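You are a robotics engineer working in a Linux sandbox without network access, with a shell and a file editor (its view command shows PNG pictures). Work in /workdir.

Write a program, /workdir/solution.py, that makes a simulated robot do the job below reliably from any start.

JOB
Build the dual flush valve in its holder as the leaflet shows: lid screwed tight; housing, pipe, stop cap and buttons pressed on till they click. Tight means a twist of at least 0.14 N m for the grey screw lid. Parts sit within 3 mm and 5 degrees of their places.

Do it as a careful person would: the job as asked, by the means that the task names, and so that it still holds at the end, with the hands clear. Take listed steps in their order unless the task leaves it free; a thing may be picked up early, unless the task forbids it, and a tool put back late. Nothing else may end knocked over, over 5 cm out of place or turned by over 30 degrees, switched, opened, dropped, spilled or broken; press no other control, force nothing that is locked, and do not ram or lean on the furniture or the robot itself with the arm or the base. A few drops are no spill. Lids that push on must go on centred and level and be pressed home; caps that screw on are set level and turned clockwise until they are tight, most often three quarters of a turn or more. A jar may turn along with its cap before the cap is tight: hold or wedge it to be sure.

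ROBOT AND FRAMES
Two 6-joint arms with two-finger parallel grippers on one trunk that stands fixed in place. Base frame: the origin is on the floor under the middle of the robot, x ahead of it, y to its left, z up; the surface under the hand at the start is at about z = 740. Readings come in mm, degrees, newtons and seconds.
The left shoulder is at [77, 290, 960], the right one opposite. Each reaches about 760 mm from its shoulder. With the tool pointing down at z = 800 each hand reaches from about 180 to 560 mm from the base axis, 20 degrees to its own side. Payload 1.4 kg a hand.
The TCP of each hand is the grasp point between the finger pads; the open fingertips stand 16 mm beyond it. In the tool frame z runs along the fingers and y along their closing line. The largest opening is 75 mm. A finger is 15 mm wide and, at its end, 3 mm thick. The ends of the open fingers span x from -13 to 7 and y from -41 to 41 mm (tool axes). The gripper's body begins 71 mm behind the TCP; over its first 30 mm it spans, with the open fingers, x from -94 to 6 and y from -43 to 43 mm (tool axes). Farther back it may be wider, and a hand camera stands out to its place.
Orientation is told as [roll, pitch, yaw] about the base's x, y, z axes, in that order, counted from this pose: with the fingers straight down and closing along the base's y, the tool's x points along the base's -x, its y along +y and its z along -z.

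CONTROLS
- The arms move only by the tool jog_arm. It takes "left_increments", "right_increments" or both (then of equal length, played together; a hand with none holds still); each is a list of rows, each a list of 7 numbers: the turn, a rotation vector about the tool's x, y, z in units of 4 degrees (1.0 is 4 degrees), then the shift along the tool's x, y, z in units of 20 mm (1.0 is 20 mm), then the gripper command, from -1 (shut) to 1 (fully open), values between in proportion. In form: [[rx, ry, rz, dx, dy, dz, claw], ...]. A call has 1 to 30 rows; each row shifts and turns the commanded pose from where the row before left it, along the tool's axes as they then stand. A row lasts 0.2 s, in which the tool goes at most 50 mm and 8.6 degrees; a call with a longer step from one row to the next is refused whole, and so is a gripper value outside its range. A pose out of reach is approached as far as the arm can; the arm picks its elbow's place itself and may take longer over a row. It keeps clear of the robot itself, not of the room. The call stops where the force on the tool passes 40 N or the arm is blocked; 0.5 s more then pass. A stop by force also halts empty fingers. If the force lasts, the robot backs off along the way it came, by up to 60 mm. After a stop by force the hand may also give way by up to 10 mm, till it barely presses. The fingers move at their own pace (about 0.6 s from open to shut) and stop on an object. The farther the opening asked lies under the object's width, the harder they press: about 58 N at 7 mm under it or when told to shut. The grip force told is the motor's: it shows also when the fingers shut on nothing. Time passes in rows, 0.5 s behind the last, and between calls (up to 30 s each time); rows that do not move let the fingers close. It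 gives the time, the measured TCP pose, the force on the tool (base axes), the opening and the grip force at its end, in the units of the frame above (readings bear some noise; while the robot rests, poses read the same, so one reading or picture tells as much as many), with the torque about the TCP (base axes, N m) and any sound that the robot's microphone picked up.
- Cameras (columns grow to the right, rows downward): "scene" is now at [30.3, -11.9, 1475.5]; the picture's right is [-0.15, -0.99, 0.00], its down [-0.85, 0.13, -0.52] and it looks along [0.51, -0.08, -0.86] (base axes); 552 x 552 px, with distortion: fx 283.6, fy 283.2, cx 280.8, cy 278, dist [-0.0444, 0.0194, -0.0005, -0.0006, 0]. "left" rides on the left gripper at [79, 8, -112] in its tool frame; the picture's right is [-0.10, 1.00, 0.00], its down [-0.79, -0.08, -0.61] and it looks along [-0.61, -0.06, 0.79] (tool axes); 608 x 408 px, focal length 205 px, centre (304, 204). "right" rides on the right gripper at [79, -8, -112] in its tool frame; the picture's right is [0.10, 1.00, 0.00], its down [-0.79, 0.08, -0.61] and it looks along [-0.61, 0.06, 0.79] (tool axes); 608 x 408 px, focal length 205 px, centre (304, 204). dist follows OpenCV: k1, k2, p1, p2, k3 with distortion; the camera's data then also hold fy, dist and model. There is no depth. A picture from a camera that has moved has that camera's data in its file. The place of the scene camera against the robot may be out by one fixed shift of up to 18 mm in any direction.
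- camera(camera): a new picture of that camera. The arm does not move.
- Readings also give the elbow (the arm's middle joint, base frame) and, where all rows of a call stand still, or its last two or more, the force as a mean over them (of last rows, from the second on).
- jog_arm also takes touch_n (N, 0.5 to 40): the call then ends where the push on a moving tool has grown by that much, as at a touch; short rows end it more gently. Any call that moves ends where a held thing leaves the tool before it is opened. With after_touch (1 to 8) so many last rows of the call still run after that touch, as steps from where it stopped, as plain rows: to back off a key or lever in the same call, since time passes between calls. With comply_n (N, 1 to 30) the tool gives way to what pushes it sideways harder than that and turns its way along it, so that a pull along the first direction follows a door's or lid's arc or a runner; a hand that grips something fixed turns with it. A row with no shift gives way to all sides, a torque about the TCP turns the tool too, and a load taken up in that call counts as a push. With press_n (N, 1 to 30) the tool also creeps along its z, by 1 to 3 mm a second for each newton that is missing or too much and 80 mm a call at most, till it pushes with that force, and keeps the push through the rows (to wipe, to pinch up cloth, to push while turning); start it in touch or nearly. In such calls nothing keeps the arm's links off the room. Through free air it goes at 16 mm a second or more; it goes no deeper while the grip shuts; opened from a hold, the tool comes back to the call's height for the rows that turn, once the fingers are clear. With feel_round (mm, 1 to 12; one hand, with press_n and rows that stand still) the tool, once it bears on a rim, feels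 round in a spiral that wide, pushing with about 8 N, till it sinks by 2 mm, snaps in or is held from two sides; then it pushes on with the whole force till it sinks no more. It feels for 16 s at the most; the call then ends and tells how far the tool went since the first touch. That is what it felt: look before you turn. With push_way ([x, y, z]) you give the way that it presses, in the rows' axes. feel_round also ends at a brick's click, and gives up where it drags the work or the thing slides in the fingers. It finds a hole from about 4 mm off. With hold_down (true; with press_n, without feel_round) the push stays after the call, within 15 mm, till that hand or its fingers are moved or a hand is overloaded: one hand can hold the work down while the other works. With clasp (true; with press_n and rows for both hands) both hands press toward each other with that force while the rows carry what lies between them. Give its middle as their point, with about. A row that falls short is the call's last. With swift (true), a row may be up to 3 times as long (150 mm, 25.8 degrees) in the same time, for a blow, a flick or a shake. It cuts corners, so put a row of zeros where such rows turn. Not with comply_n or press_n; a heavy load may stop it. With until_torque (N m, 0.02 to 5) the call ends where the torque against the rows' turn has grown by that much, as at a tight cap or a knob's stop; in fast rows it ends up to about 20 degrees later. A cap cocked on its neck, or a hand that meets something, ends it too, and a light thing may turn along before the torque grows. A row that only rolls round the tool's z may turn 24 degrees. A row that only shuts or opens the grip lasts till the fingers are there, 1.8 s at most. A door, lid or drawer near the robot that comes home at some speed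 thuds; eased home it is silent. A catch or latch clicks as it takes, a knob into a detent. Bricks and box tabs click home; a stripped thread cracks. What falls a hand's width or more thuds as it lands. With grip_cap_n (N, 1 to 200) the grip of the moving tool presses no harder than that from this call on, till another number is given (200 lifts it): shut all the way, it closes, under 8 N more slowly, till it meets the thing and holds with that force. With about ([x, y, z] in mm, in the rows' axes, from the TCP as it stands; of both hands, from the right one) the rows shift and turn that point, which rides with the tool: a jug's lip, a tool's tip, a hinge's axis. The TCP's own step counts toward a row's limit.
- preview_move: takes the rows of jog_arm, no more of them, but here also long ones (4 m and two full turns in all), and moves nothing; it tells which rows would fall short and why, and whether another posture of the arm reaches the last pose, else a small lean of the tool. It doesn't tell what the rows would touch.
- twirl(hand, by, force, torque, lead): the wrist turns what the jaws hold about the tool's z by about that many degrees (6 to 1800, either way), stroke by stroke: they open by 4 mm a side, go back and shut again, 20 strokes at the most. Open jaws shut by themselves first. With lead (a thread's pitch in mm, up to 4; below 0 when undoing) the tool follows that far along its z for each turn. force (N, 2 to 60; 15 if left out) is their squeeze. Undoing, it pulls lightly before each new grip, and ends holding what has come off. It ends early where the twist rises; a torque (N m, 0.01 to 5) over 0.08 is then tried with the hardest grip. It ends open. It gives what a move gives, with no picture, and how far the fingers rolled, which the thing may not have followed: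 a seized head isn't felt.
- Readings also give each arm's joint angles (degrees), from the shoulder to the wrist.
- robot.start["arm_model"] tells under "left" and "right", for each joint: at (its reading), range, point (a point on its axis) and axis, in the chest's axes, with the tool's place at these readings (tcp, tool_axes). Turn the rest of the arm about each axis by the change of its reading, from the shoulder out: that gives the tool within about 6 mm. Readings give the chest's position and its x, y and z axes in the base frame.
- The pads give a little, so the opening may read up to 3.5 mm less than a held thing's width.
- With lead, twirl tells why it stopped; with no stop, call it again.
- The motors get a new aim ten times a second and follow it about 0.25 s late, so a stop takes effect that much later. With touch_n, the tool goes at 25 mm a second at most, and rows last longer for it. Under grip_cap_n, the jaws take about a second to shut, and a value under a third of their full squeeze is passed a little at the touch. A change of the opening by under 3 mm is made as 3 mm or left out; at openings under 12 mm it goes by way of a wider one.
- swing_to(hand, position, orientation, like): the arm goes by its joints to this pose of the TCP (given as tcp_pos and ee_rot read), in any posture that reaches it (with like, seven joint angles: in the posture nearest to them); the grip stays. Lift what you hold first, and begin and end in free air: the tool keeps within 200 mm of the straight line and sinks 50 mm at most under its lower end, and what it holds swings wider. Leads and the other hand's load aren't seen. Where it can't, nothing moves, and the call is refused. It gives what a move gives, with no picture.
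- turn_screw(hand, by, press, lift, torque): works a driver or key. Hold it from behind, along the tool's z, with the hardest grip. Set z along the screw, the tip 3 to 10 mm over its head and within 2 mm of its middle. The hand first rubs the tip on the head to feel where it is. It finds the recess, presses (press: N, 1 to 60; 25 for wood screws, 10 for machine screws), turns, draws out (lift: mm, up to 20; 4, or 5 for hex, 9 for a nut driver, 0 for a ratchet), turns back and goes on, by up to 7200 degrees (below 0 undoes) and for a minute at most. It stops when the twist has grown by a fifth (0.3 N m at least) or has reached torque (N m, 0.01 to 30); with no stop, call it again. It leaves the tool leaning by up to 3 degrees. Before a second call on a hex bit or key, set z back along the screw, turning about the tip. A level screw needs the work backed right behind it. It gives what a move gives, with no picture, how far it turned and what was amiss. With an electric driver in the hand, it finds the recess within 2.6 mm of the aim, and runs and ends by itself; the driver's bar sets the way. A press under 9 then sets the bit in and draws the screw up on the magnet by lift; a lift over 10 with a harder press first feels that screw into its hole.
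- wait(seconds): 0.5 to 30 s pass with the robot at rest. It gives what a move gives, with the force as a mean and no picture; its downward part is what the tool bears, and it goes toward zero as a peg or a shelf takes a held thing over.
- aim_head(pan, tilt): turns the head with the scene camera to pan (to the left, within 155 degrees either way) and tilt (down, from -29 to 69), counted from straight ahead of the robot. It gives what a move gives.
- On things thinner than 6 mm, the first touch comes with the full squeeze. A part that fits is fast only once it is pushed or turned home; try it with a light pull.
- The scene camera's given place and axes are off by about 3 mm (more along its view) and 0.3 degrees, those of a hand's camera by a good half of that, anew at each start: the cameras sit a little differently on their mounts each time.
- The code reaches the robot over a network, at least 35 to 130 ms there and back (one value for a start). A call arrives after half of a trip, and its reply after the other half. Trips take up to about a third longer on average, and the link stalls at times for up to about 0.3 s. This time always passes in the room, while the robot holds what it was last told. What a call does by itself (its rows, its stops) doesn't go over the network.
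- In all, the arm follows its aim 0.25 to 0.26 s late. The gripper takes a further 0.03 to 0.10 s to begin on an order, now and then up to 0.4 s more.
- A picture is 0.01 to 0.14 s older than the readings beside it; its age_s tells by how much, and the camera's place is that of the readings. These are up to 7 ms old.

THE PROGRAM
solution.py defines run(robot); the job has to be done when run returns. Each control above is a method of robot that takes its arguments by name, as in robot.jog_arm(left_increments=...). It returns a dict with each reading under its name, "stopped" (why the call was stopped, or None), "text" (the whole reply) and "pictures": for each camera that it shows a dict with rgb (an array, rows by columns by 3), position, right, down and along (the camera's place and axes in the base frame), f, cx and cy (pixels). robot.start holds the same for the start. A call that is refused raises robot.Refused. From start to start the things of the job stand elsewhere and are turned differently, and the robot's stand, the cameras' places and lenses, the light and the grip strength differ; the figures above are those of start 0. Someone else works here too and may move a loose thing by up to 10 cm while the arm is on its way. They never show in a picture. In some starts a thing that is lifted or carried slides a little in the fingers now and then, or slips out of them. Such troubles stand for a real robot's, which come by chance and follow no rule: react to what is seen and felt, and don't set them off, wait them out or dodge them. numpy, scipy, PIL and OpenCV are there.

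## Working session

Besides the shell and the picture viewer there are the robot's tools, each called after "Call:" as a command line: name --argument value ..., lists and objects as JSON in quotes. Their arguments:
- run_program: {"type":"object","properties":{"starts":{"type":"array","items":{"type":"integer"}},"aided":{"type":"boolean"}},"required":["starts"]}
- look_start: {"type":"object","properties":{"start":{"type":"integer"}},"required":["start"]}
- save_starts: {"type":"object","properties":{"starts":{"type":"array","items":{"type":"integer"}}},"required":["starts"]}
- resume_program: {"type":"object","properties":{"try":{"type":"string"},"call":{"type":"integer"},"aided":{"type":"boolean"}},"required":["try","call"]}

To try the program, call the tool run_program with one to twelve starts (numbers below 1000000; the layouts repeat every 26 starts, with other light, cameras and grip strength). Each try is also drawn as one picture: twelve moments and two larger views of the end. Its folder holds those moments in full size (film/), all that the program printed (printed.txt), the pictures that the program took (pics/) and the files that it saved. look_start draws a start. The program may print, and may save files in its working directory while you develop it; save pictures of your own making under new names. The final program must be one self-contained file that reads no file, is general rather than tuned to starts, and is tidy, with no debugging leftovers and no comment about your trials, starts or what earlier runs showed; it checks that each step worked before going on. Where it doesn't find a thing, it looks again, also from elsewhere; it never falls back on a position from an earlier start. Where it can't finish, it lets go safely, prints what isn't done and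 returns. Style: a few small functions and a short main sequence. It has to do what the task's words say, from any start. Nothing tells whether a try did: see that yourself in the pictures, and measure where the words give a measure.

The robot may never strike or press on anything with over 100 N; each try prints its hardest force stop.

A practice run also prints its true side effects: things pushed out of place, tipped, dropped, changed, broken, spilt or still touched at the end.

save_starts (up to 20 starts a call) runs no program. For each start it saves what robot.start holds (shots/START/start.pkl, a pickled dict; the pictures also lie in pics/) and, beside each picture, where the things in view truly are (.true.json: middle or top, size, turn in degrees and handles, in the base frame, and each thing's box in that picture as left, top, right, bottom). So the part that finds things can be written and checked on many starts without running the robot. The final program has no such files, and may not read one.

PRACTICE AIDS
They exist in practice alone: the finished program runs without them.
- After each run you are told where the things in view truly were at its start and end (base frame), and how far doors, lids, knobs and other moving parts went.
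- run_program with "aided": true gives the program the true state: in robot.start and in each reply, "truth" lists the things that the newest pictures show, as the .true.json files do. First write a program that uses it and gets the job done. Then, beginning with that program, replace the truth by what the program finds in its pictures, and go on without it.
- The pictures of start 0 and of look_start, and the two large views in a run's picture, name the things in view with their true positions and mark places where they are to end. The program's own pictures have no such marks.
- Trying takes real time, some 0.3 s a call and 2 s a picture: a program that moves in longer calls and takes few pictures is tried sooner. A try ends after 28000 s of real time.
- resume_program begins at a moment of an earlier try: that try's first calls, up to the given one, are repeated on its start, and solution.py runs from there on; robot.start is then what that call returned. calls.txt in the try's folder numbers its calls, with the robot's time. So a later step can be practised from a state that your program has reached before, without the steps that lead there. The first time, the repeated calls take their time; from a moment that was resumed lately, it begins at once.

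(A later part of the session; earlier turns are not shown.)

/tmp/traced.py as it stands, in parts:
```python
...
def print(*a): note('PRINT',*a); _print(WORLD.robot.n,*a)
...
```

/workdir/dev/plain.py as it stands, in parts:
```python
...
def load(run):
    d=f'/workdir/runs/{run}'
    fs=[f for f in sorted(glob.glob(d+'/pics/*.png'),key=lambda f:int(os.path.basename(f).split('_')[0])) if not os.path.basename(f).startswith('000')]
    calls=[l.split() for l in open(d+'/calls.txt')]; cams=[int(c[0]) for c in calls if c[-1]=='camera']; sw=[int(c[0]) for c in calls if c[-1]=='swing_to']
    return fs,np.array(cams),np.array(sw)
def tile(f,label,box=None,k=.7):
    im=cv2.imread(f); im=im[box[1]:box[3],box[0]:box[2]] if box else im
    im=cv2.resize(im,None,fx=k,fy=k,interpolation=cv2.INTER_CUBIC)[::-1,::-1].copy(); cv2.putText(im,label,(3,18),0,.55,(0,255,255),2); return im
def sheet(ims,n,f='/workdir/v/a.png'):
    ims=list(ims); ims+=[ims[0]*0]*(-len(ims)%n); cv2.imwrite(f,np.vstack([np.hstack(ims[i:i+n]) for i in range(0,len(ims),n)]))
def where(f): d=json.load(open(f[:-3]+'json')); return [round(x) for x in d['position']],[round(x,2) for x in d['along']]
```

```bash
cd /workdir; cmp solution.py /tmp/solution_057.py && echo same; ls runs/057_start190 runs/057_start190/film; ls runs/057_start190/pics | tail -30; cat runs/057_start190/printed.txt; tail -75 runs/057_start190/calls.txt | cut -c1-170
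```

```text
same
runs/057_start190:
calls.txt
film
film.png
pics
printed.txt
solution.py

runs/057_start190/film:
00_0s.png
01_50s.png
02_119s.png
03_171s.png
04_242s.png
05_337s.png
06_472s.png
07_689s.png
08_952s.png
09_1114s.png
10_1302s.png
11_1467s.png
609_right.json
609_right.png
612_left.json
612_left.png
615_right.json
615_right.png
619_left.json
619_left.png
621_left.json
621_left.png
624_right.json
624_right.png
626_right.json
626_right.png
628_right.json
628_right.png
630_right.json
630_right.png
632_right.json
632_right.png
634_right.json
634_right.png
637_right.json
637_right.png
641_left.json
641_left.png
643_left.json
643_left.png
645_left.json
645_left.png
Trying again: the screw lid is badly held.
Stopped: the screw lid was not found.
Not done: screw lid, small button, large button
519 1223.9 s jog_arm
520 1226.5 s jog_arm
521 1229.1 s jog_arm
522 1231.7 s jog_arm
523 1234.3 s jog_arm
524 1237.0 s jog_arm
525 1239.6 s jog_arm
526 1242.2 s jog_arm
527 1244.8 s jog_arm
528 1250.7 s jog_arm
529 1251.5 s swing_to
530 1253.5 s jog_arm
531 1254.7 s jog_arm
532 1261.5 s jog_arm
533 1262.5 s jog_arm
534 1268.1 s jog_arm
535 1268.2 s camera
536 1276.6 s jog_arm
537 1282.7 s jog_arm
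538 1282.8 s camera
539 1291.3 s jog_arm
540 1295.6 s jog_arm
541 1295.7 s camera
542 1302.0 s jog_arm
543 1302.1 s camera
544 1307.8 s jog_arm
545 1307.8 s camera
546 1314.9 s jog_arm
547 1314.9 s camera
548 1320.9 s jog_arm
549 1321.0 s camera
550 1326.3 s jog_arm
551 1326.4 s camera
552 1331.9 s jog_arm
553 1332.0 s camera
554 1336.6 s jog_arm
555 1336.7 s camera
556 1342.3 s jog_arm
557 1348.5 s jog_arm
558 1348.6 s camera
559 1356.6 s jog_arm
560 1362.9 s jog_arm
561 1363.0 s camera
562 1371.9 s jog_arm
563 1376.0 s jog_arm
564 1376.1 s camera
565 1381.5 s jog_arm
566 1381.6 s camera
567 1388.6 s jog_arm
568 1392.8 s jog_arm
569 1392.9 s camera
570 1398.2 s jog_arm
571 1398.3 s camera
572 1405.0 s jog_arm
573 1405.1 s camera
574 1410.4 s jog_arm
575 1410.5 s camera
576 1417.2 s jog_arm
577 1417.3 s camera
578 1423.0 s jog_arm
579 1423.1 s camera
580 1432.2 s jog_arm
581 1433.2 s jog_arm
582 1433.3 s camera
583 1441.2 s jog_arm
584 1447.6 s jog_arm
585 1447.7 s camera
586 1451.9 s jog_arm
587 1452.0 s camera
588 1456.2 s jog_arm
589 1456.3 s camera
590 1458.5 s jog_arm
591 1460.5 s jog_arm
592 1461.7 s jog_arm
593 1466.7 s jog_arm
```

View /workdir/runs/057_start190/film.png

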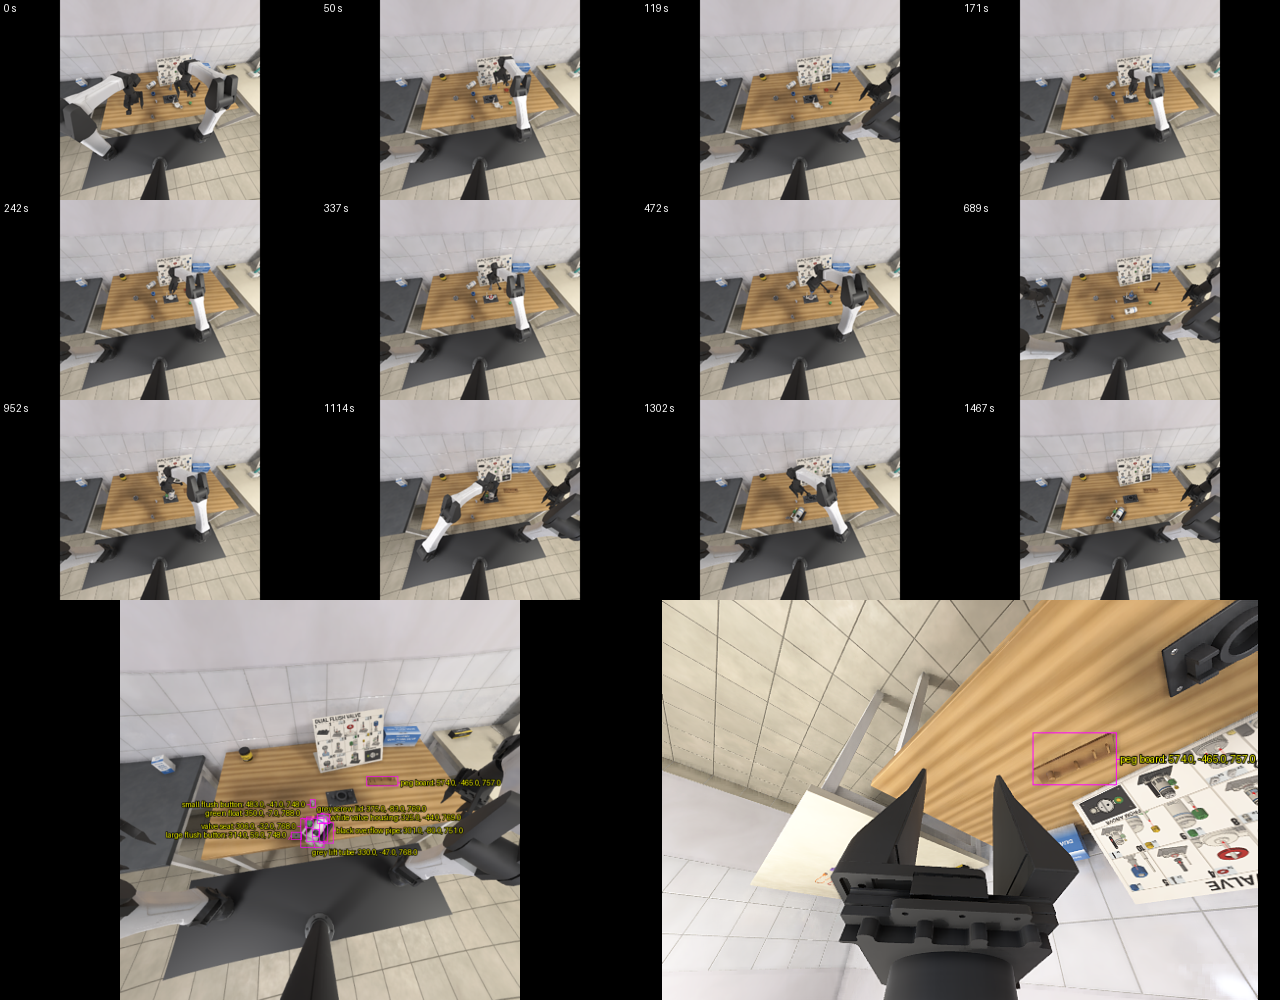

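View /workdir/runs/057_start183/film.png

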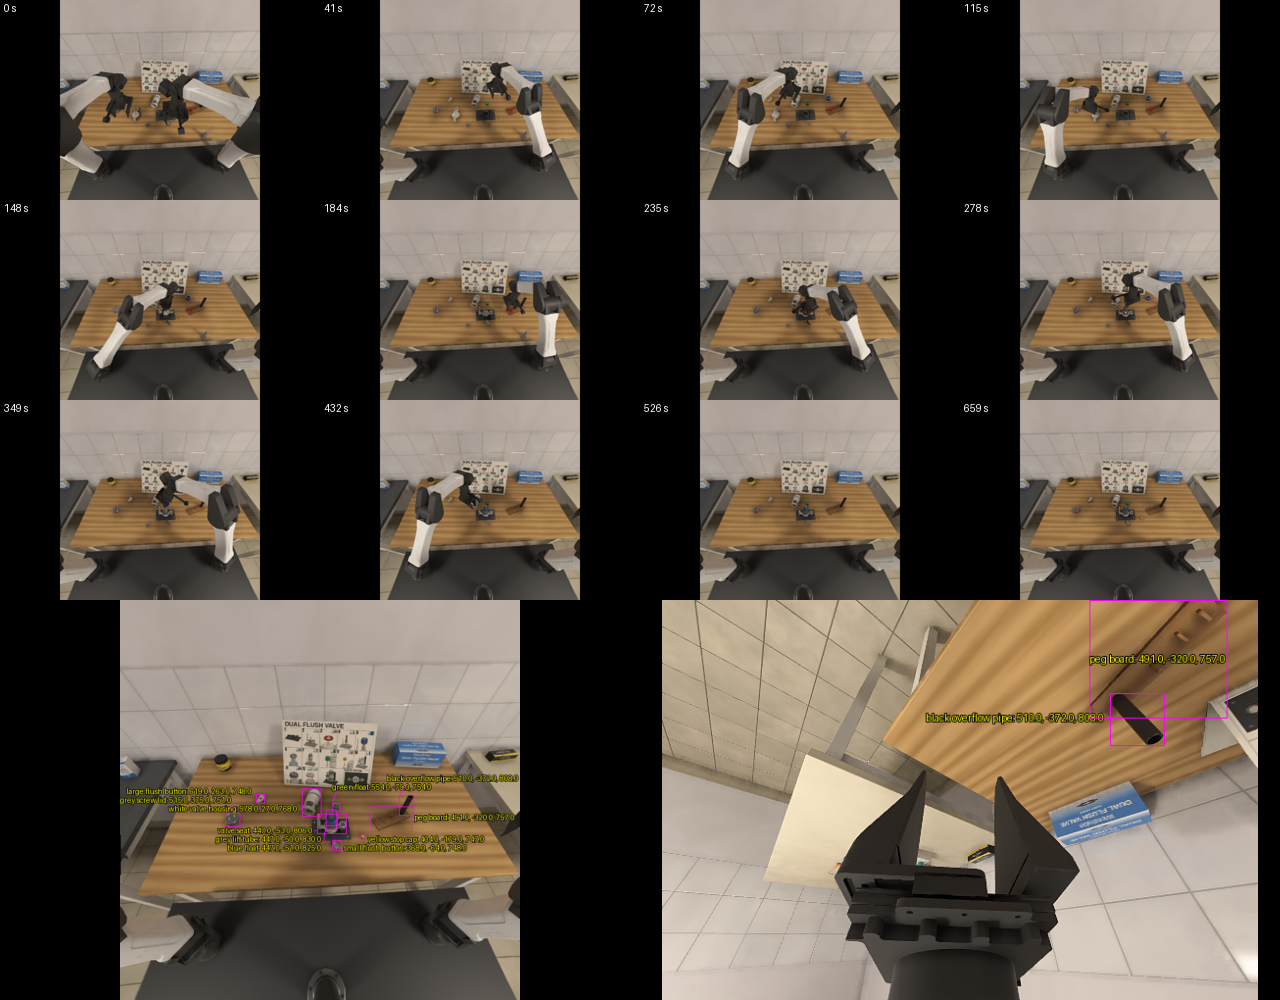

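```bash
cd /workdir; cat dev/plain.py; sed -n 455,520p runs/057_start190/calls.txt | awk '{printf "%s:%s:%s ", $1,$2,substr($4,1,3)}'; echo; ls runs/057_start190/pics/*.png | wc -l; grep -c camera runs/057_start190/calls.txt; grep -n camera runs/057_start190/calls.txt | tail -50 | awk -F'[: ]' '{printf "%s ", $2}'; echo; ls runs/057_start190/pics/*.png | tail -50 | xargs -n1 basename | tr '\n' ' '
```

```text
# helpers for a plain run's pictures
import glob,cv2,numpy as np,os,json
def load(run):
    d=f'/workdir/runs/{run}'
    fs=[f for f in sorted(glob.glob(d+'/pics/*.png'),key=lambda f:int(os.path.basename(f).split('_')[0])) if not os.path.basename(f).startswith('000')]
    calls=[l.split() for l in open(d+'/calls.txt')]; cams=[int(c[0]) for c in calls if c[-1]=='camera']; sw=[int(c[0]) for c in calls if c[-1]=='swing_to']
    return fs,np.array(cams),np.array(sw)
def tile(f,label,box=None,k=.7):
    im=cv2.imread(f); im=im[box[1]:box[3],box[0]:box[2]] if box else im
    im=cv2.resize(im,None,fx=k,fy=k,interpolation=cv2.INTER_CUBIC)[::-1,::-1].copy(); cv2.putText(im,label,(3,18),0,.55,(0,255,255),2); return im
def sheet(ims,n,f='/workdir/v/a.png'):
    ims=list(ims); ims+=[ims[0]*0]*(-len(ims)%n); cv2.imwrite(f,np.vstack([np.hstack(ims[i:i+n]) for i in range(0,len(ims),n)]))
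def where(f): d=json.load(open(f[:-3]+'json')); return [round(x) for x in d['position']],[round(x,2) for x in d['along']]
455:1077.8:jog 456:1077.9:cam 457:1080.7:jog 458:1083.3:jog 459:1085.9:jog 460:1086.0:cam 461:1089.2:jog 462:1089.3:cam 463:1091.6:jog 464:1093.7:jog 465:1093.7:cam 466:1099.5:jog 467:1099.6:cam 468:1102.9:jog 469:1105.5:jog 470:1105.6:cam 471:1108.9:jog 472:1111.5:jog 473:1114.2:jog 474:1116.8:jog 475:1119.4:jog 476:1122.0:jog 477:1124.6:jog 478:1127.2:jog 479:1129.9:jog 480:1130.0:cam 481:1133.3:jog 482:1135.9:jog 483:1138.5:jog 484:1141.1:jog 485:1143.8:jog 486:1146.4:jog 487:1149.0:jog 488:1151.6:jog 489:1154.2:jog 490:1154.3:cam 491:1157.4:jog 492:1160.0:jog 493:1162.7:jog 494:1165.3:jog 495:1167.9:jog 496:1170.5:jog 497:1173.1:jog 498:1175.8:jog 499:1178.4:jog 500:1178.5:cam 501:1180.2:jog 502:1182.3:jog 503:1182.3:cam 504:1185.6:jog 505:1188.2:jog 506:1190.9:jog 507:1193.5:jog 508:1196.1:jog 509:1198.7:jog 510:1201.3:jog 511:1204.2:jog 512:1206.8:jog 513:1206.9:cam 514:1209.1:jog 515:1211.2:jog 516:1216.4:jog 517:1216.5:cam 518:1221.2:jog 519:1223.9:jog 520:1226.5:jog 
155
152
399 401 403 406 409 412 414 416 426 433 441 444 450 452 456 460 462 465 467 470 480 490 500 503 513 517 535 538 541 543 545 547 549 551 553 555 558 561 564 566 569 571 573 575 577 579 582 585 587 589 
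447_right.png 449_right.png 451_right.png 454_right.png 457_right.png 460_right.png 462_right.png 464_right.png 475_right.png 482_right.png 490_right.png 493_right.png 500_right.png 502_right.png 506_left.png 510_left.png 512_left.png 515_left.png 517_left.png 520_left.png 531_left.png 541_left.png 552_left.png 555_left.png 565_left.png 569_left.png 588_right.png 591_left.png 594_right.png 596_right.png 599_right.png 601_right.png 603_right.png 605_right.png 607_right.png 609_right.png 612_left.png 615_right.png 619_left.png 621_left.png 624_right.png 626_right.png 628_right.png 630_right.png 632_right.png 634_right.png 637_right.png 641_left.png 643_left.png 645_left.png 
```

```bash
cd /workdir; python - <<'E'
import sys; sys.path.insert(0,'dev')
from plain import *
fs,cams,sw=load('057_start190')
idx=[i for i,c in enumerate(cams) if 456<=c<=538]
sheet([tile(fs[i],str(cams[i]),(130,60,480,380),.9) for i in idx],4)
for i in idx: print(cams[i],where(fs[i]))
E
```

```text
456 ([438, 236, 812], [0.89, -0.45, -0.04])
460 ([433, 239, 795], [0.9, -0.44, -0.05])
462 ([431, 239, 775], [0.9, -0.43, -0.05])
465 ([432, 240, 811], [0.9, -0.43, -0.03])
467 ([399, -95, 939], [0.63, -0.77, -0.02])
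470 ([403, -95, 927], [0.64, -0.76, -0.03])
480 ([401, -94, 922], [0.64, -0.77, -0.03])
490 ([402, -94, 923], [0.64, -0.77, -0.03])
500 ([405, -96, 929], [0.63, -0.77, -0.0])
503 ([406, -100, 927], [0.64, -0.77, 0.02])
513 ([401, -90, 914], [0.64, -0.77, -0.01])
517 ([312, -10, 839], [0.63, -0.71, 0.32])
535 ([334, -98, 1023], [0.42, 0.39, -0.82])
538 ([277, -24, 1014], [0.51, 0.04, -0.86])
```

View /workdir/v/a.png

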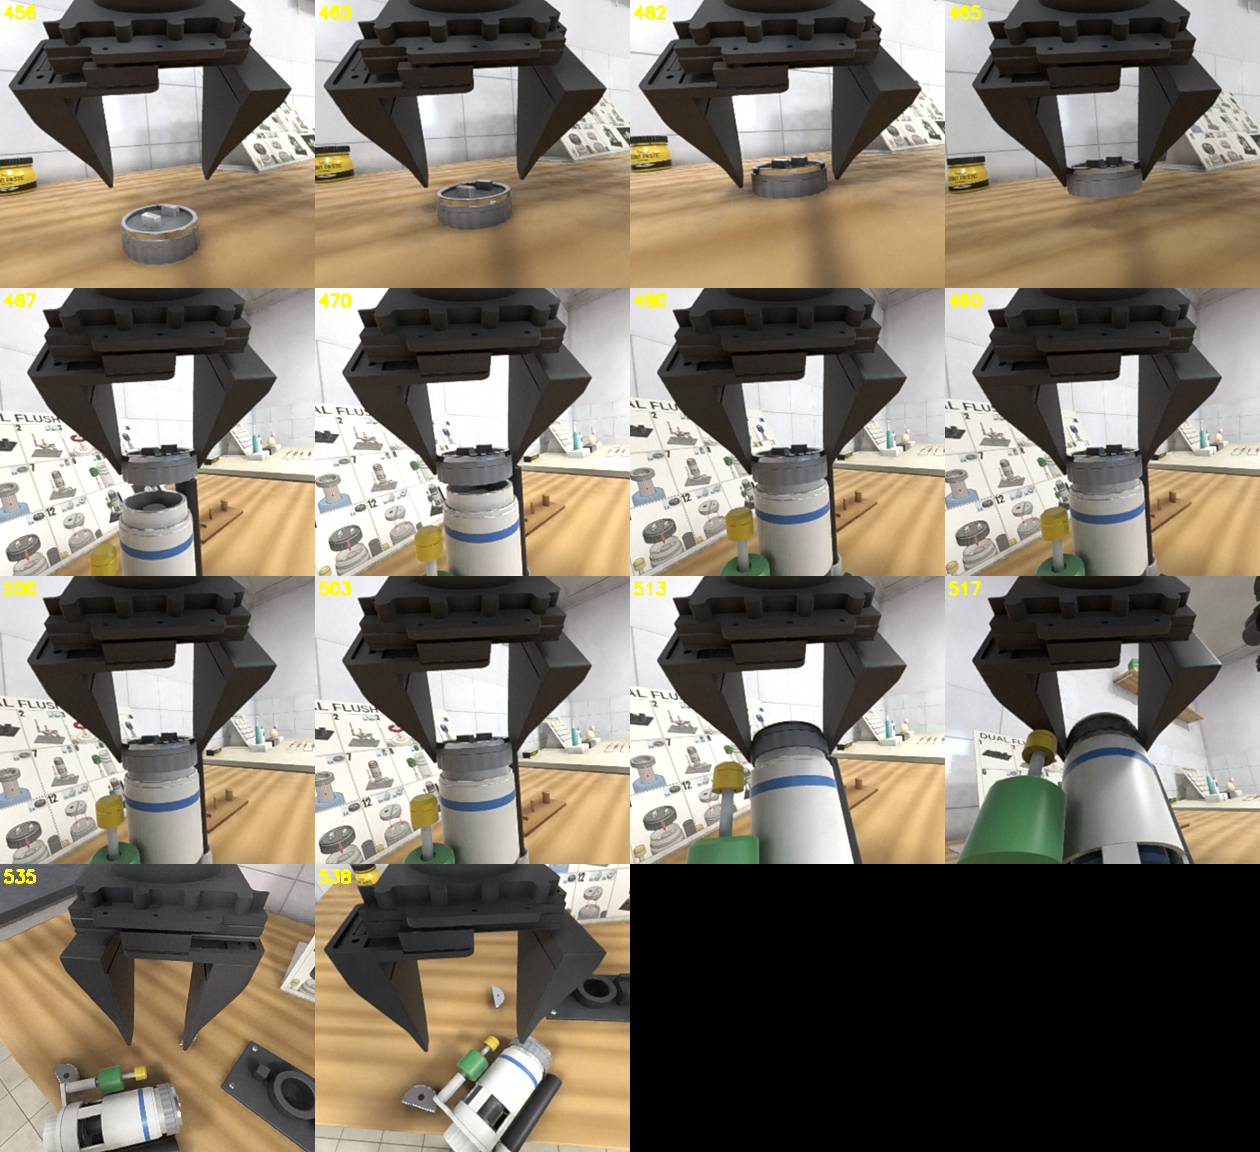

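```bash
cd /workdir; python - <<'E'
import sys; sys.path.insert(0,'dev')
from plain import *
fs,cams,sw=load('057_start190')
idx=[i for i,c in enumerate(cams) if 467<=c<=513]
ims=[tile(fs[i],str(cams[i]),(235,50,370,215),3) for i in idx]
sheet(ims,3)
E
cat src/g_world.py
```

```text
# ---------------------------------------------------------------- finding and following the parts

SEEN, FOUND = 0.45, 0.65  # least scores of a fit that confirms a part's pose, and of one that finds it anew
GRID = stack(*np.meshgrid(np.arange(100.0, 900, 5), np.arange(-750.0, 750, 5), indexing='ij'), TABLE)

# How far a part may have moved unseen: degrees about x, y, z, then mm along them.
PUSHED = [0.1, 0.1, 8, 7, 7, 0.1]  # on the table
TIPPED = [10, 10, 8, 4, 4, 4]      # as it fell
SLID = [1, 8, 1, 3, 0.2, 5]        # in the fingers
SUNK = [1, 3, 1, 1, 0.2, 4]        # in the fingers, along its own length
STUCK = [3, 3, 2, 1, 1, 14]        # on its way home
SCREWED = [1, 1, 60, 1, 1, 4]      # on its thread

# Tilt and roll at which a part rests on its side, or leans on something.
LYING = {SEAT: [(112.6, -77.6), (112.6, 77.6)], TUBE: [(97, 0)], HOUSING: [(90, 0), (90, 30), (90, 60)],
         PIPE: [(90, 0), (78, 0), (66, 0)], **dict.fromkeys((BLUE, GREEN, CAP), [(90, 0)])}


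def resting(part, tilt, roll=0.0, height=0.0):
    """The part's pose on the table at this tilt, with its middle over the origin."""
    T = pitched(tilt) @ at(yaw=roll)
    middle = apply(T, part.shape.middle) if tilt % 180 else np.zeros(3)
    lowest = apply(T, part.shape.rows[:, :3])[:, 2].min() - 0.4 if tilt else 0
    return at(-middle[0], -middle[1], TABLE + height - lowest) @ T


def likely_poses(part, dropped):
    """The ways in which the part may stand or lie: as it is laid out, and also as it may fall."""
    heights = {{WASHER: 16, PIPE: 8}.get(part, 0)} | ({0} if dropped else set())
    standing = [resting(part, 0, yaw, z) for yaw in range(0, max(part.symmetry, 1), 15) for z in heights]
    lying = LYING.get(part, []) if dropped or part in (HOUSING, TUBE) else []
    return standing + [at(yaw=yaw) @ resting(part, *way) for way in lying for yaw in range(0, 360, 15)]


def lookalikes(body):
    """Other poses in which a resting part may look much the same: turned about its axis or end for end."""
    ends = [body.T, turned(body.T, 180, body.centre)] if body.part.symmetry else []
    rolls = {HOUSING: np.arange(0, 90, 22.5), LID: range(0, 180, 30)}.get(body.part, (0,))
    return [T @ at(yaw=roll) for T in ends for roll in rolls][1:]


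def swung(body):
    """Poses of a held part that has swung far round between the pads."""
    pads = body.arm.pads
    return pads @ pitched(np.r_[-60:0:15, 15:61:15]) @ inv(pads) @ body.T


class World:
    """The two arms and all that is believed about the things on the table."""

    def __init__(self, robot):
        self.robot, self.kalman = robot, Filter()
        self.arms = [Arm(robot, self.kalman, name) for name in ('left', 'right')]
        self.bodies = {part: Body(self.kalman, part) for part in [HOLDER] + STEPS}
        self.bare = np.zeros(GRID.shape[:2], np.float32)
        self.peg_board = np.zeros((0, 3))
        self.holder_way = np.zeros(3)
        for arm in self.arms:
            self.align_camera(arm, Picture(robot.start['pictures'][arm.name], arm))
        gripper_depth.cache_clear()

    def align_camera(self, arm, picture):
        """Finds from the fingers' outline how the camera sits on its mount."""
        picture.depth[:], frame = 1e4, arm.mount.own().inverse()
        fit = picture.fit(Part('fingers', 'black', FingerOutline(arm.gap), 360), frame.T, self.kalman.spread(frame), ())
        if fit and fit.score > SEEN:
            self.kalman.update(frame, fit.info, fit.pull)

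    def known(self):
        return sorted((body for body in self.bodies.values() if body.known), key=lambda body: -body.shape.reach)

    def others(self, but, camera):
        """What may hide something from the camera, with its pose in the camera's frame."""
        shapes = [(other.shape, other.T) for other in self.known() if other not in but] + [(TRUNK, np.eye(4))]
        return [(shape, inv(camera) @ T) for shape, T in shapes]

    def shoot(self, arm):
        arm.refresh()
        return Picture(self.robot.camera(camera=arm.name)['pictures'][arm.name], arm)

    def fit(self, arm, picture, body, T, doubt=(0,) * 6):
        """Fits a known body from the guess T, with this doubt on top of the filter's own."""
        camera = arm.camera()
        cov = self.kalman.spread(camera.inverse() @ body.frame()) + body.roughness + body.noise(T, doubt)
        return picture.fit(body.part, inv(camera.T) @ T, cov, self.others([body], camera.T))

    def reconsider(self, arm, picture, body, doubt):
        """Moves the body to another pose if the picture clearly favours that."""
        def score_after(score, guesses, doubt, gain):
            fits = [self.fit(arm, picture, body, T, doubt) for T in guesses if score + gain < 1]
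            best = max(filter(None, fits), key=lambda fit: fit.score, default=None)
            if not best or best.score < max(FOUND - 0.1, score + gain):
                return score
            body.move(arm.camera().T @ best.T, doubt)
            return best.score

        fit = self.fit(arm, picture, body, body.T)
        score = fit.score if fit else 0
        if doubt is not SLID or fit and score < FOUND:
            score = score_after(score, [body.T], doubt, 0.15)
        if doubt is SLID and fit and not self.is_at_rim(body):
            score = score_after(score, at(z=-np.arange(10, 0.3 * body.shape.high[2], 10)) @ body.T, SUNK, 0.08)
        edge_on = angle_between(arm.camera().T[:3, 3] - body.centre, UP) > 68 and body.shape.high[2] < 30
        if doubt is PUSHED and not edge_on:
            score_after(score, lookalikes(body), doubt, 0.06)
        if doubt is SLID and fit and score < SEEN:
            score_after(score, swung(body), doubt, 0.2)

    def track(self, arm, picture, body, doubt):
        """Follows a known body. Returns its score, or None if it is out of view or, like the held washer, deformed."""
        if length(body.centre - arm.camera().T[:3, 3]) > 300 + 8 * body.shape.reach or body.arm and body.part is WASHER:
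            return None
        if doubt:
            self.reconsider(arm, picture, body, doubt)
        fit = self.fit(arm, picture, body, body.T)
        if fit and fit.score > SEEN:
            frame = arm.camera().inverse() @ body.frame()
            sight = apply(frame.T, body.shape.middle)
            blur = (1.2 if body.arm or body.part.colour == 'chrome' else 0.3) / picture.focal / body.shape.size
            depth = np.r_[0, 0, 0, sight @ frame.T[:3, :3]] * length(sight) * blur
            self.kalman.update(frame, fit.info, fit.pull, body.roughness + np.outer(depth, depth))
        return fit and fit.score

    def candidates(self, picture, camera, body, poses):
        """The few poses on the table that best suit the colours: the part's own inside, the table's all round.

        Pixels that show another, surely known part count as table."""
        part, found, view = body.part, [], inv(camera)
        where = GRID[length(GRID - camera[:3, 3]) < 380 + 6 * body.shape.reach]
        sure = [other for other in self.known() if other is not body and (other.mounted or other.score > 0.75)]
        taken = picture.cover((other.shape, view @ other.T) for other in sure)
        tint = picture.tint(part.colour) * (picture.depth > 1e3) * (1 - 0.7 * taken)
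        wood = np.max([picture.tint('wood'), 0.5 * (picture.depth < 1e3), 0.7 * taken], axis=0).astype(np.float32)
        for T in poses:
            inside = apply(T, picture.coloured(part, T)[:48])
            spots = where - [0, 0, TABLE]
            for count in (3, 10):
                chance = sample(tint, picture.project(apply(view, spots[:, None] + inside[:count]))).mean(1)
                spots = spots[chance > 0.45]
            if not len(spots):
                continue
            ways = at(yaw=np.arange(0, 360, 22.5))[:, :3, 0]
            around = inside[(inside @ ways.T).argmax(0)] + 9 * ways
            clear = sample(wood, picture.project(apply(view, spots[:, None] + around))).mean(1)
            score = sample(tint, picture.project(apply(view, spots[:, None] + inside))).mean(1) + 0.7 * clear
            score[(part.colour == 'chrome') & (clear < 0.5)] = 0
            found += [(score[i], at(*spots[i]) @ T) for i in np.argsort(-score)[:12]]
        best = []
        for score, T in sorted(found, key=lambda item: -item[0]):
            marks = apply(T, part.shape.cloud[:12])
            if score > 0.9 and all(length(marks - other).mean() > 4 + 0.15 * part.shape.reach for other, _ in best):
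                best.append((marks, T))
            if len(best) == 6:
                break
        return [T for _, T in best]

    def rivals(self, body, T):
        """The bodies that this one would overlap at T."""
        cloud = apply(T, body.shape.cloud[:150])
        return [other for other in self.known() if other is not body
                and length(other.centre - cloud.mean(0)) < other.shape.reach + body.shape.reach
                and (other.shape.distance(apply(inv(other.T), cloud)) < 1).mean() > 0.1]

    def find(self, arm, picture, body, guesses, least, slack=(0,) * 6):
        """Fits the part from each guess, and takes the best fit if it proves more than `least`."""
        camera = arm.camera()
        doubt = np.sqrt(np.diag(self.kalman.spread(camera)))
        best = (least, None, None)
        for T in guesses:
            rivals = [] if self.is_over_home(body, T) else self.rivals(body, T)
            sight = apply(T, body.shape.middle) - camera.T[:3, 3]
            ray = np.r_[0, 0, 0, sight @ T[:3, :3] / sight[2] * min(doubt[3:].max(), 3 + 5 * doubt[:3].max())]
            cov = body.noise(T, np.hypot(slack, [0.7 * doubt[:3].max()] * 2 + [7, 4, 4, 1])) + np.outer(ray, ray)
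            cov[2, 2] += 100 * (body.part is HOUSING)
            fit = picture.fit(body.part, inv(camera.T) @ T, cov, self.others([body] + rivals, camera.T))
            if not fit or body.part.colour == 'chrome' and angle_between(inv(fit.T)[:3, 3], UP) > 66:
                continue  # edge on, chrome looks like any straight edge
            if fit.proof > max([best[0]] + [other.score + 0.05 + other.mounted for other in rivals]):
                best = (fit.proof, fit, T, rivals)
        if best[1] is None:
            return False
        body.score, fit, T, rivals = best
        for other in rivals:
            other.forget()
        body.put(T, np.hypot(slack, [0.3, 0.3, 10, 50, 50, 0.4]))
        body.loosen_roll()
        self.kalman.update(camera.inverse() @ body.frame(), fit.info, fit.pull, 0.05 * np.eye(6))
        return True

    def home(self, part):
        return self.bodies[part.base].T @ part.place

    def is_over_home(self, body, T, within=12):
        ready = body.part.base and self.bodies[body.part.base].mounted
        return ready and length((T - self.home(body.part))[:2, 3]) < within

    def is_at_rim(self, body):
        return self.is_over_home(body, body.T) and (body.T - self.home(body.part))[2, 3] < body.part.snug + 12

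    def search(self, arm, picture, body):
        """Searches the picture for a part. One that was lost may also lie askew, or hang on its way home.

        Every third attempt takes it to lie askew. Buttons are not sought on the lid, whose rim looks like one."""
        part, lost, least = body.part, body.lost_at is not None, max(FOUND, body.score + 0.03)
        guesses = self.candidates(picture, arm.camera().T, body, likely_poses(part, lost))
        if not (lost and body.attempt % 3 == 2) and self.find(arm, picture, body, guesses, least):
            self.find(arm, picture, body, lookalikes(body), body.score)
        elif lost and not body.known:
            if self.is_over_home(body, body.lost_at, 60) and part.base is not LID:
                guesses += list(at(z=np.arange(0, part.entry + 6, 8)) @ self.home(part))
            self.find(arm, picture, body, guesses, least, TIPPED)

    def orient_holder(self, arm, picture, holder):
        """The holder looks much the same end for end, so the evidence of all pictures is summed."""
        fits = [self.fit(arm, picture, holder, holder.T @ at(yaw=yaw)) for yaw in (0, 180)]
        if all(fits):
            self.holder_way += (fits[0].score - fits[1].score) * holder.T[:3, 0]
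        if self.holder_way @ holder.T[:3, 0] < 0:
            holder.move(holder.T @ at(yaw=180), np.zeros(6))

    def orient(self, arm, picture, body):
        """Checks how a nearly round part is turned. Its details count for little in the whole, and are fitted alone."""
        (details, rest, yaws), camera = DETAILS[body.part], arm.camera().T
        guesses, cov = body.T @ at(yaw=np.array(yaws)), np.diag(np.square([0.4, 0.4, 2.5, 0.4, 0.4, 0.4]))
        others = self.others([body], camera) + [(rest, inv(camera) @ body.T)]
        fits = [picture.fit(details, inv(camera) @ T, cov, others) for T in guesses]
        scores = [fit.score for fit in fits] if all(fits) else [0]
        if max(scores) > scores[0] + 0.12:
            body.move(guesses[np.argmax(scores)], np.zeros(6))
            body.loosen_roll()

    def shows_stems(self, arm, lid):
        """Whether the loose lid is seen from near and steeply enough."""
        sight = arm.camera().T[:3, 3] - lid.centre
        return angle_between(sight, UP) + length(sight) / 25 < 78 and not self.is_over_home(lid, lid.T)

    def map_table(self, arm, picture):
        points = apply(inv(arm.camera().T), GRID)
        near = picture.in_view(points) & (length(points) < 550)
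        self.bare = np.maximum(self.bare, near * sample(picture.tint('wood', 2), picture.project(points)))

    def look(self, arm, seek=(), doubts=None):
        """Takes a picture, follows what is known and searches for the bodies in `seek`. Returns the scores."""
        picture = self.shoot(arm)
        scores = {body: self.track(arm, picture, body, (doubts or {}).get(body)) for body in self.known()}
        for body in seek:
            self.search(arm, picture, body)
        holder, housing, lid = (self.bodies[part] for part in (HOLDER, HOUSING, LID))
        if holder.known and not holder.mounted:
            self.orient_holder(arm, picture, holder)
        if housing.arm is arm:
            self.orient(arm, picture, housing)
        if lid.known and self.shows_stems(arm, lid):
            self.orient(arm, picture, lid)
        self.map_table(arm, picture)
        return scores
```

View /workdir/v/a.png

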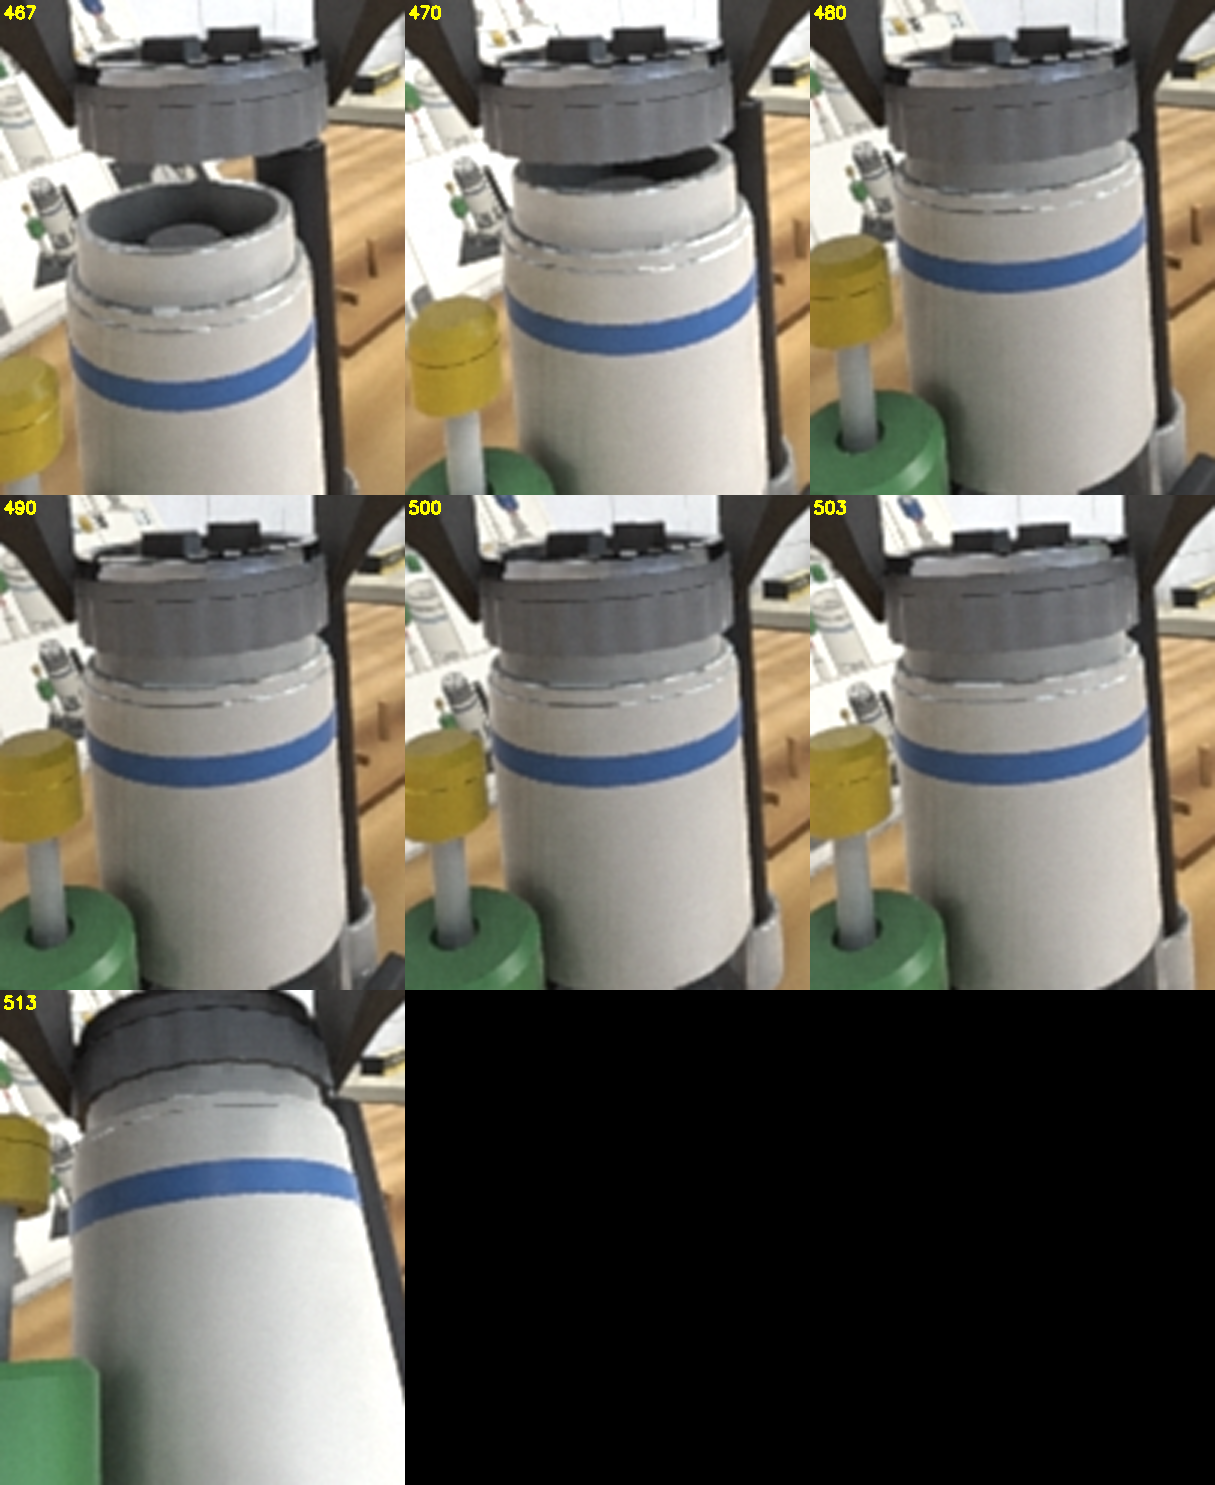

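```bash
cd /workdir; f=$(ls -d runs/047_start*|head -1); awk '/== state screw lid/,/== state small/' $f/trace.txt | cut -c1-190 | head -40; echo; for d in runs/03[49]_* runs/04[247]_*; do [ -f $d/trace.txt ] && { echo -n "$(basename $d) "; awk '/== state screw lid/,/== state small/' $d/trace.txt | grep -c " dip "; }; done | awk '{c[$2]++; if($2!=1) print} END{for(k in c) print "dips",k,c[k]}'
```

```text
398 p111 == state screw lid
398 p111 plan screw lid right tilt 7 [ 0.   0.  10.8] False
400 p112    look screw lid 0.01 base 0.59 gap 73 err [40.2 74.7  0.2] true [242.0, -222.0, 751.0] 0 165.00
400 p112 PRINT Trying again: the screw lid is not where it was.
405 p113 plan screw lid right tilt 7 [-0.  -0.  10.5] False
407 p114    look screw lid 0.73 base None gap 73 err [-9.1  0.9  0.2] true [242.0, -222.0, 751.0] 0 165.00
410 p115    look screw lid 0.71 base None gap 73 err [-8.8  1.   0.2] true [242.0, -222.0, 751.0] 0 165.00
413 p116    look screw lid 0.75 base None gap 73 err [-8.7  1.1  0.2] true [242.0, -222.0, 751.0] 0 165.00
414 p116   shut 0 -> 56.90
416 p117    look screw lid 0.78 base None gap 57 err [-8.2  1.1  0.3] true [245.0, -221.0, 789.0] 1 165.00
418 p118    look screw lid 0.79 base 0.84 gap 57 off [-3.5  0.9 30.3] err [-7.6  0.2 -1.3] true [395.0, 0.0, 917.0] 0 -89.00
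420 p118   settle [-0.3  0.5 16.8] x2
421 p119    look screw lid 0.76 base 0.88 gap 57 off [-0.4  0.4 17.1] err [-7.4  0.6 -1.5] true [398.0, -1.0, 904.0] 1 -89.00
422 p119   settle [ 0.4  0.4 12.5] x1
423 p120    look screw lid 0.76 base 0.87 gap 57 off [ 0.5  0.3 12.2] err [-7.6  0.5 -1.5] true [399.0, -1.0, 899.0] 1 -89.00
424 p120   dip [ 0.4 -0.1  8.6]
425 p120   slide [0.1 0.1 8.6]
426 p121    look screw lid 0.75 base 0.87 gap 57 off [-0.1 -0.   8.3] err [-7.3  0.2 -2.3] true [398.0, -1.0, 896.0] 1 -89.00
427 p121   wiggle [-1.8 -0.2  4.3]
428 p121   slide [-1.6 -0.3  4.6]
429 p122    look screw lid 0.74 base 0.84 gap 57 off [-1.8  0.5  4. ] err [-7.2  0.6 -2.7] true [396.0, -1.0, 892.0] 1 -89.00
430 p122   slide [-1.6  0.   4.1]
432 p122   press [-2.  -0.2  3.7] False
435 p123    look screw lid 0.77 base 0.84 gap 67 off [-0.4  0.2  5.7] err [-6.8 -0.5 -1. ] true [397.0, 0.0, 892.0] 0 -89.00
437 p124    look screw lid 0.80 base 0.86 gap 67 off [-0.6  0.4  5.5] err [-6.8 -0.4 -1.1] true [397.0, 0.0, 892.0] 0 -89.00
437 p124 plan_stroke right 90 7.50
439 p125    look screw lid 0.73 base 0.75 gap 70 off [-0.2  0.3  5.9] err [-6.6 -0.5 -0.7] true [397.0, 0.0, 892.0] 0 -89.00
458 p125 stroke 10 11 12 10 8 7 /25 -178.00 [397.0, 0.0, 891.0]
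468 p125 stroke 10 6 12 9 11 11 /25 93.00 [397.0, 0.0, 890.0]
478 p125 stroke 12 11 13 10 12 11 /25 5.00 [397.0, 0.0, 889.0]
488 p125 stroke 7 10 9 11 10 11 /25 -83.00 [397.0, 0.0, 889.0]
498 p125 stroke 6 9 9 9 9 7 /25 -171.00 [397.0, 0.0, 888.0]
508 p125 stroke 8 9 11 12 9 8 /25 100.00 [397.0, 0.0, 887.0]
518 p125 stroke 9 7 11 11 10 14 /25 12.00 [397.0, 0.0, 887.0]
528 p125 stroke 6 9 7 12 17 23 /25 -76.00 [397.0, 0.0, 886.0]
533 p125 stroke 37 /25 -88.00 [398.0, 0.0, 886.0]
538 p125 stroke 42 /25 -90.00 [397.0, 0.0, 886.0]
543 p125 stroke 41 /25 -90.00 [397.0, 0.0, 886.0]
545 p126    look screw lid 0.69 base 0.81 gap 70 off [0.2 0.4 0.1] err [-6.3 -0.5 -0.5] true [397.0, 0.0, 886.0] 0 -90.00
545 p126 == state small button

039_start109 0
042_start119 0
dips 0 2
dips 1 58
```

```bash
cd /workdir; cat runs/057_start183/printed.txt; python - <<'E'
import sys; sys.path.insert(0,'dev')
from plain import *
fs,cams,sw=load('057_start183')
print(cams,sw)
E
sed -n 150,200p runs/057_start183/calls.txt | awk '{printf "%s:%s:%s ", $1,$2,substr($4,1,3)}'
```

```text
Trying again: stopped in row 12 (right hand): the held thing left the tool; the commanded pose is now the measured one.
Stopped: the ring weight was not found.
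Not done: ring weight, housing, green float, stop cap, overflow pipe, screw lid, small button, large button
[  1   2   5   7   9  11  14  16  18  20  22  25  28  31  33  36  42  45
  51  53  57  60  62  65  67  69  72  86  88  90  93  95  98 100 103 106
 115 118 124 126 128 131 134 137 139 141 148 152 155 161 163 165 168 171
 174 182 185 188 190 192 194 196 198 200 202 205 207 209 211 214 217 220
 222 224 226 229 231 233 235] [ 50  77  85 123 160 176 180]
150:362.4:jog 151:365.0:jog 152:365.1:cam 153:366.8:jog 154:368.0:jog 155:368.1:cam 156:372.7:jog 157:374.6:jog 158:376.0:jog 159:377.0:jog 160:377.8:swi 161:377.8:cam 162:382.0:jog 163:382.1:cam 164:388.1:jog 165:388.2:cam 166:390.1:jog 167:392.7:jog 168:392.7:cam 169:395.9:jog 170:398.4:jog 171:398.5:cam 172:400.6:jog 173:402.6:jog 174:402.6:cam 175:407.5:jog 176:408.3:swi 177:409.5:jog 178:410.4:jog 179:411.6:jog 180:412.4:swi 181:415.7:jog 182:415.8:cam 183:426.2:jog 184:431.7:jog 185:431.8:cam 186:443.8:jog 187:448.8:jog 188:448.8:cam 189:460.0:jog 190:460.1:cam 191:472.2:jog 192:472.2:cam 193:482.9:jog 194:482.9:cam 195:492.6:jog 196:492.7:cam 197:500.7:jog 198:500.7:cam 199:508.8:jog 200:509.0:cam 
```

```bash
cd /workdir; python - <<'E'
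import sys; sys.path.insert(0,'dev')
from plain import *
fs,cams,sw=load('057_start183')
idx=[i for i,c in enumerate(cams) if 165<=c<=188]
sheet([tile(fs[i],str(cams[i]),(200,70,410,260),2) for i in idx[:4]]+[cv2.resize(tile(fs[i],str(cams[i])),(420,380)) for i in idx[4:6]],3)
for i in idx: print(cams[i],where(fs[i]))
E
```

```text
165 ([318, 2, 886], [0.31, 0.73, -0.6])
168 ([321, -1, 868], [0.32, 0.73, -0.6])
171 ([317, 2, 850], [0.32, 0.73, -0.6])
174 ([316, 0, 883], [0.32, 0.72, -0.61])
182 ([297, -153, 1022], [0.64, 0.53, -0.56])
185 ([388, -3, 1029], [0.33, 0.31, -0.89])
188 ([380, -93, 1022], [0.38, -0.26, -0.89])
```

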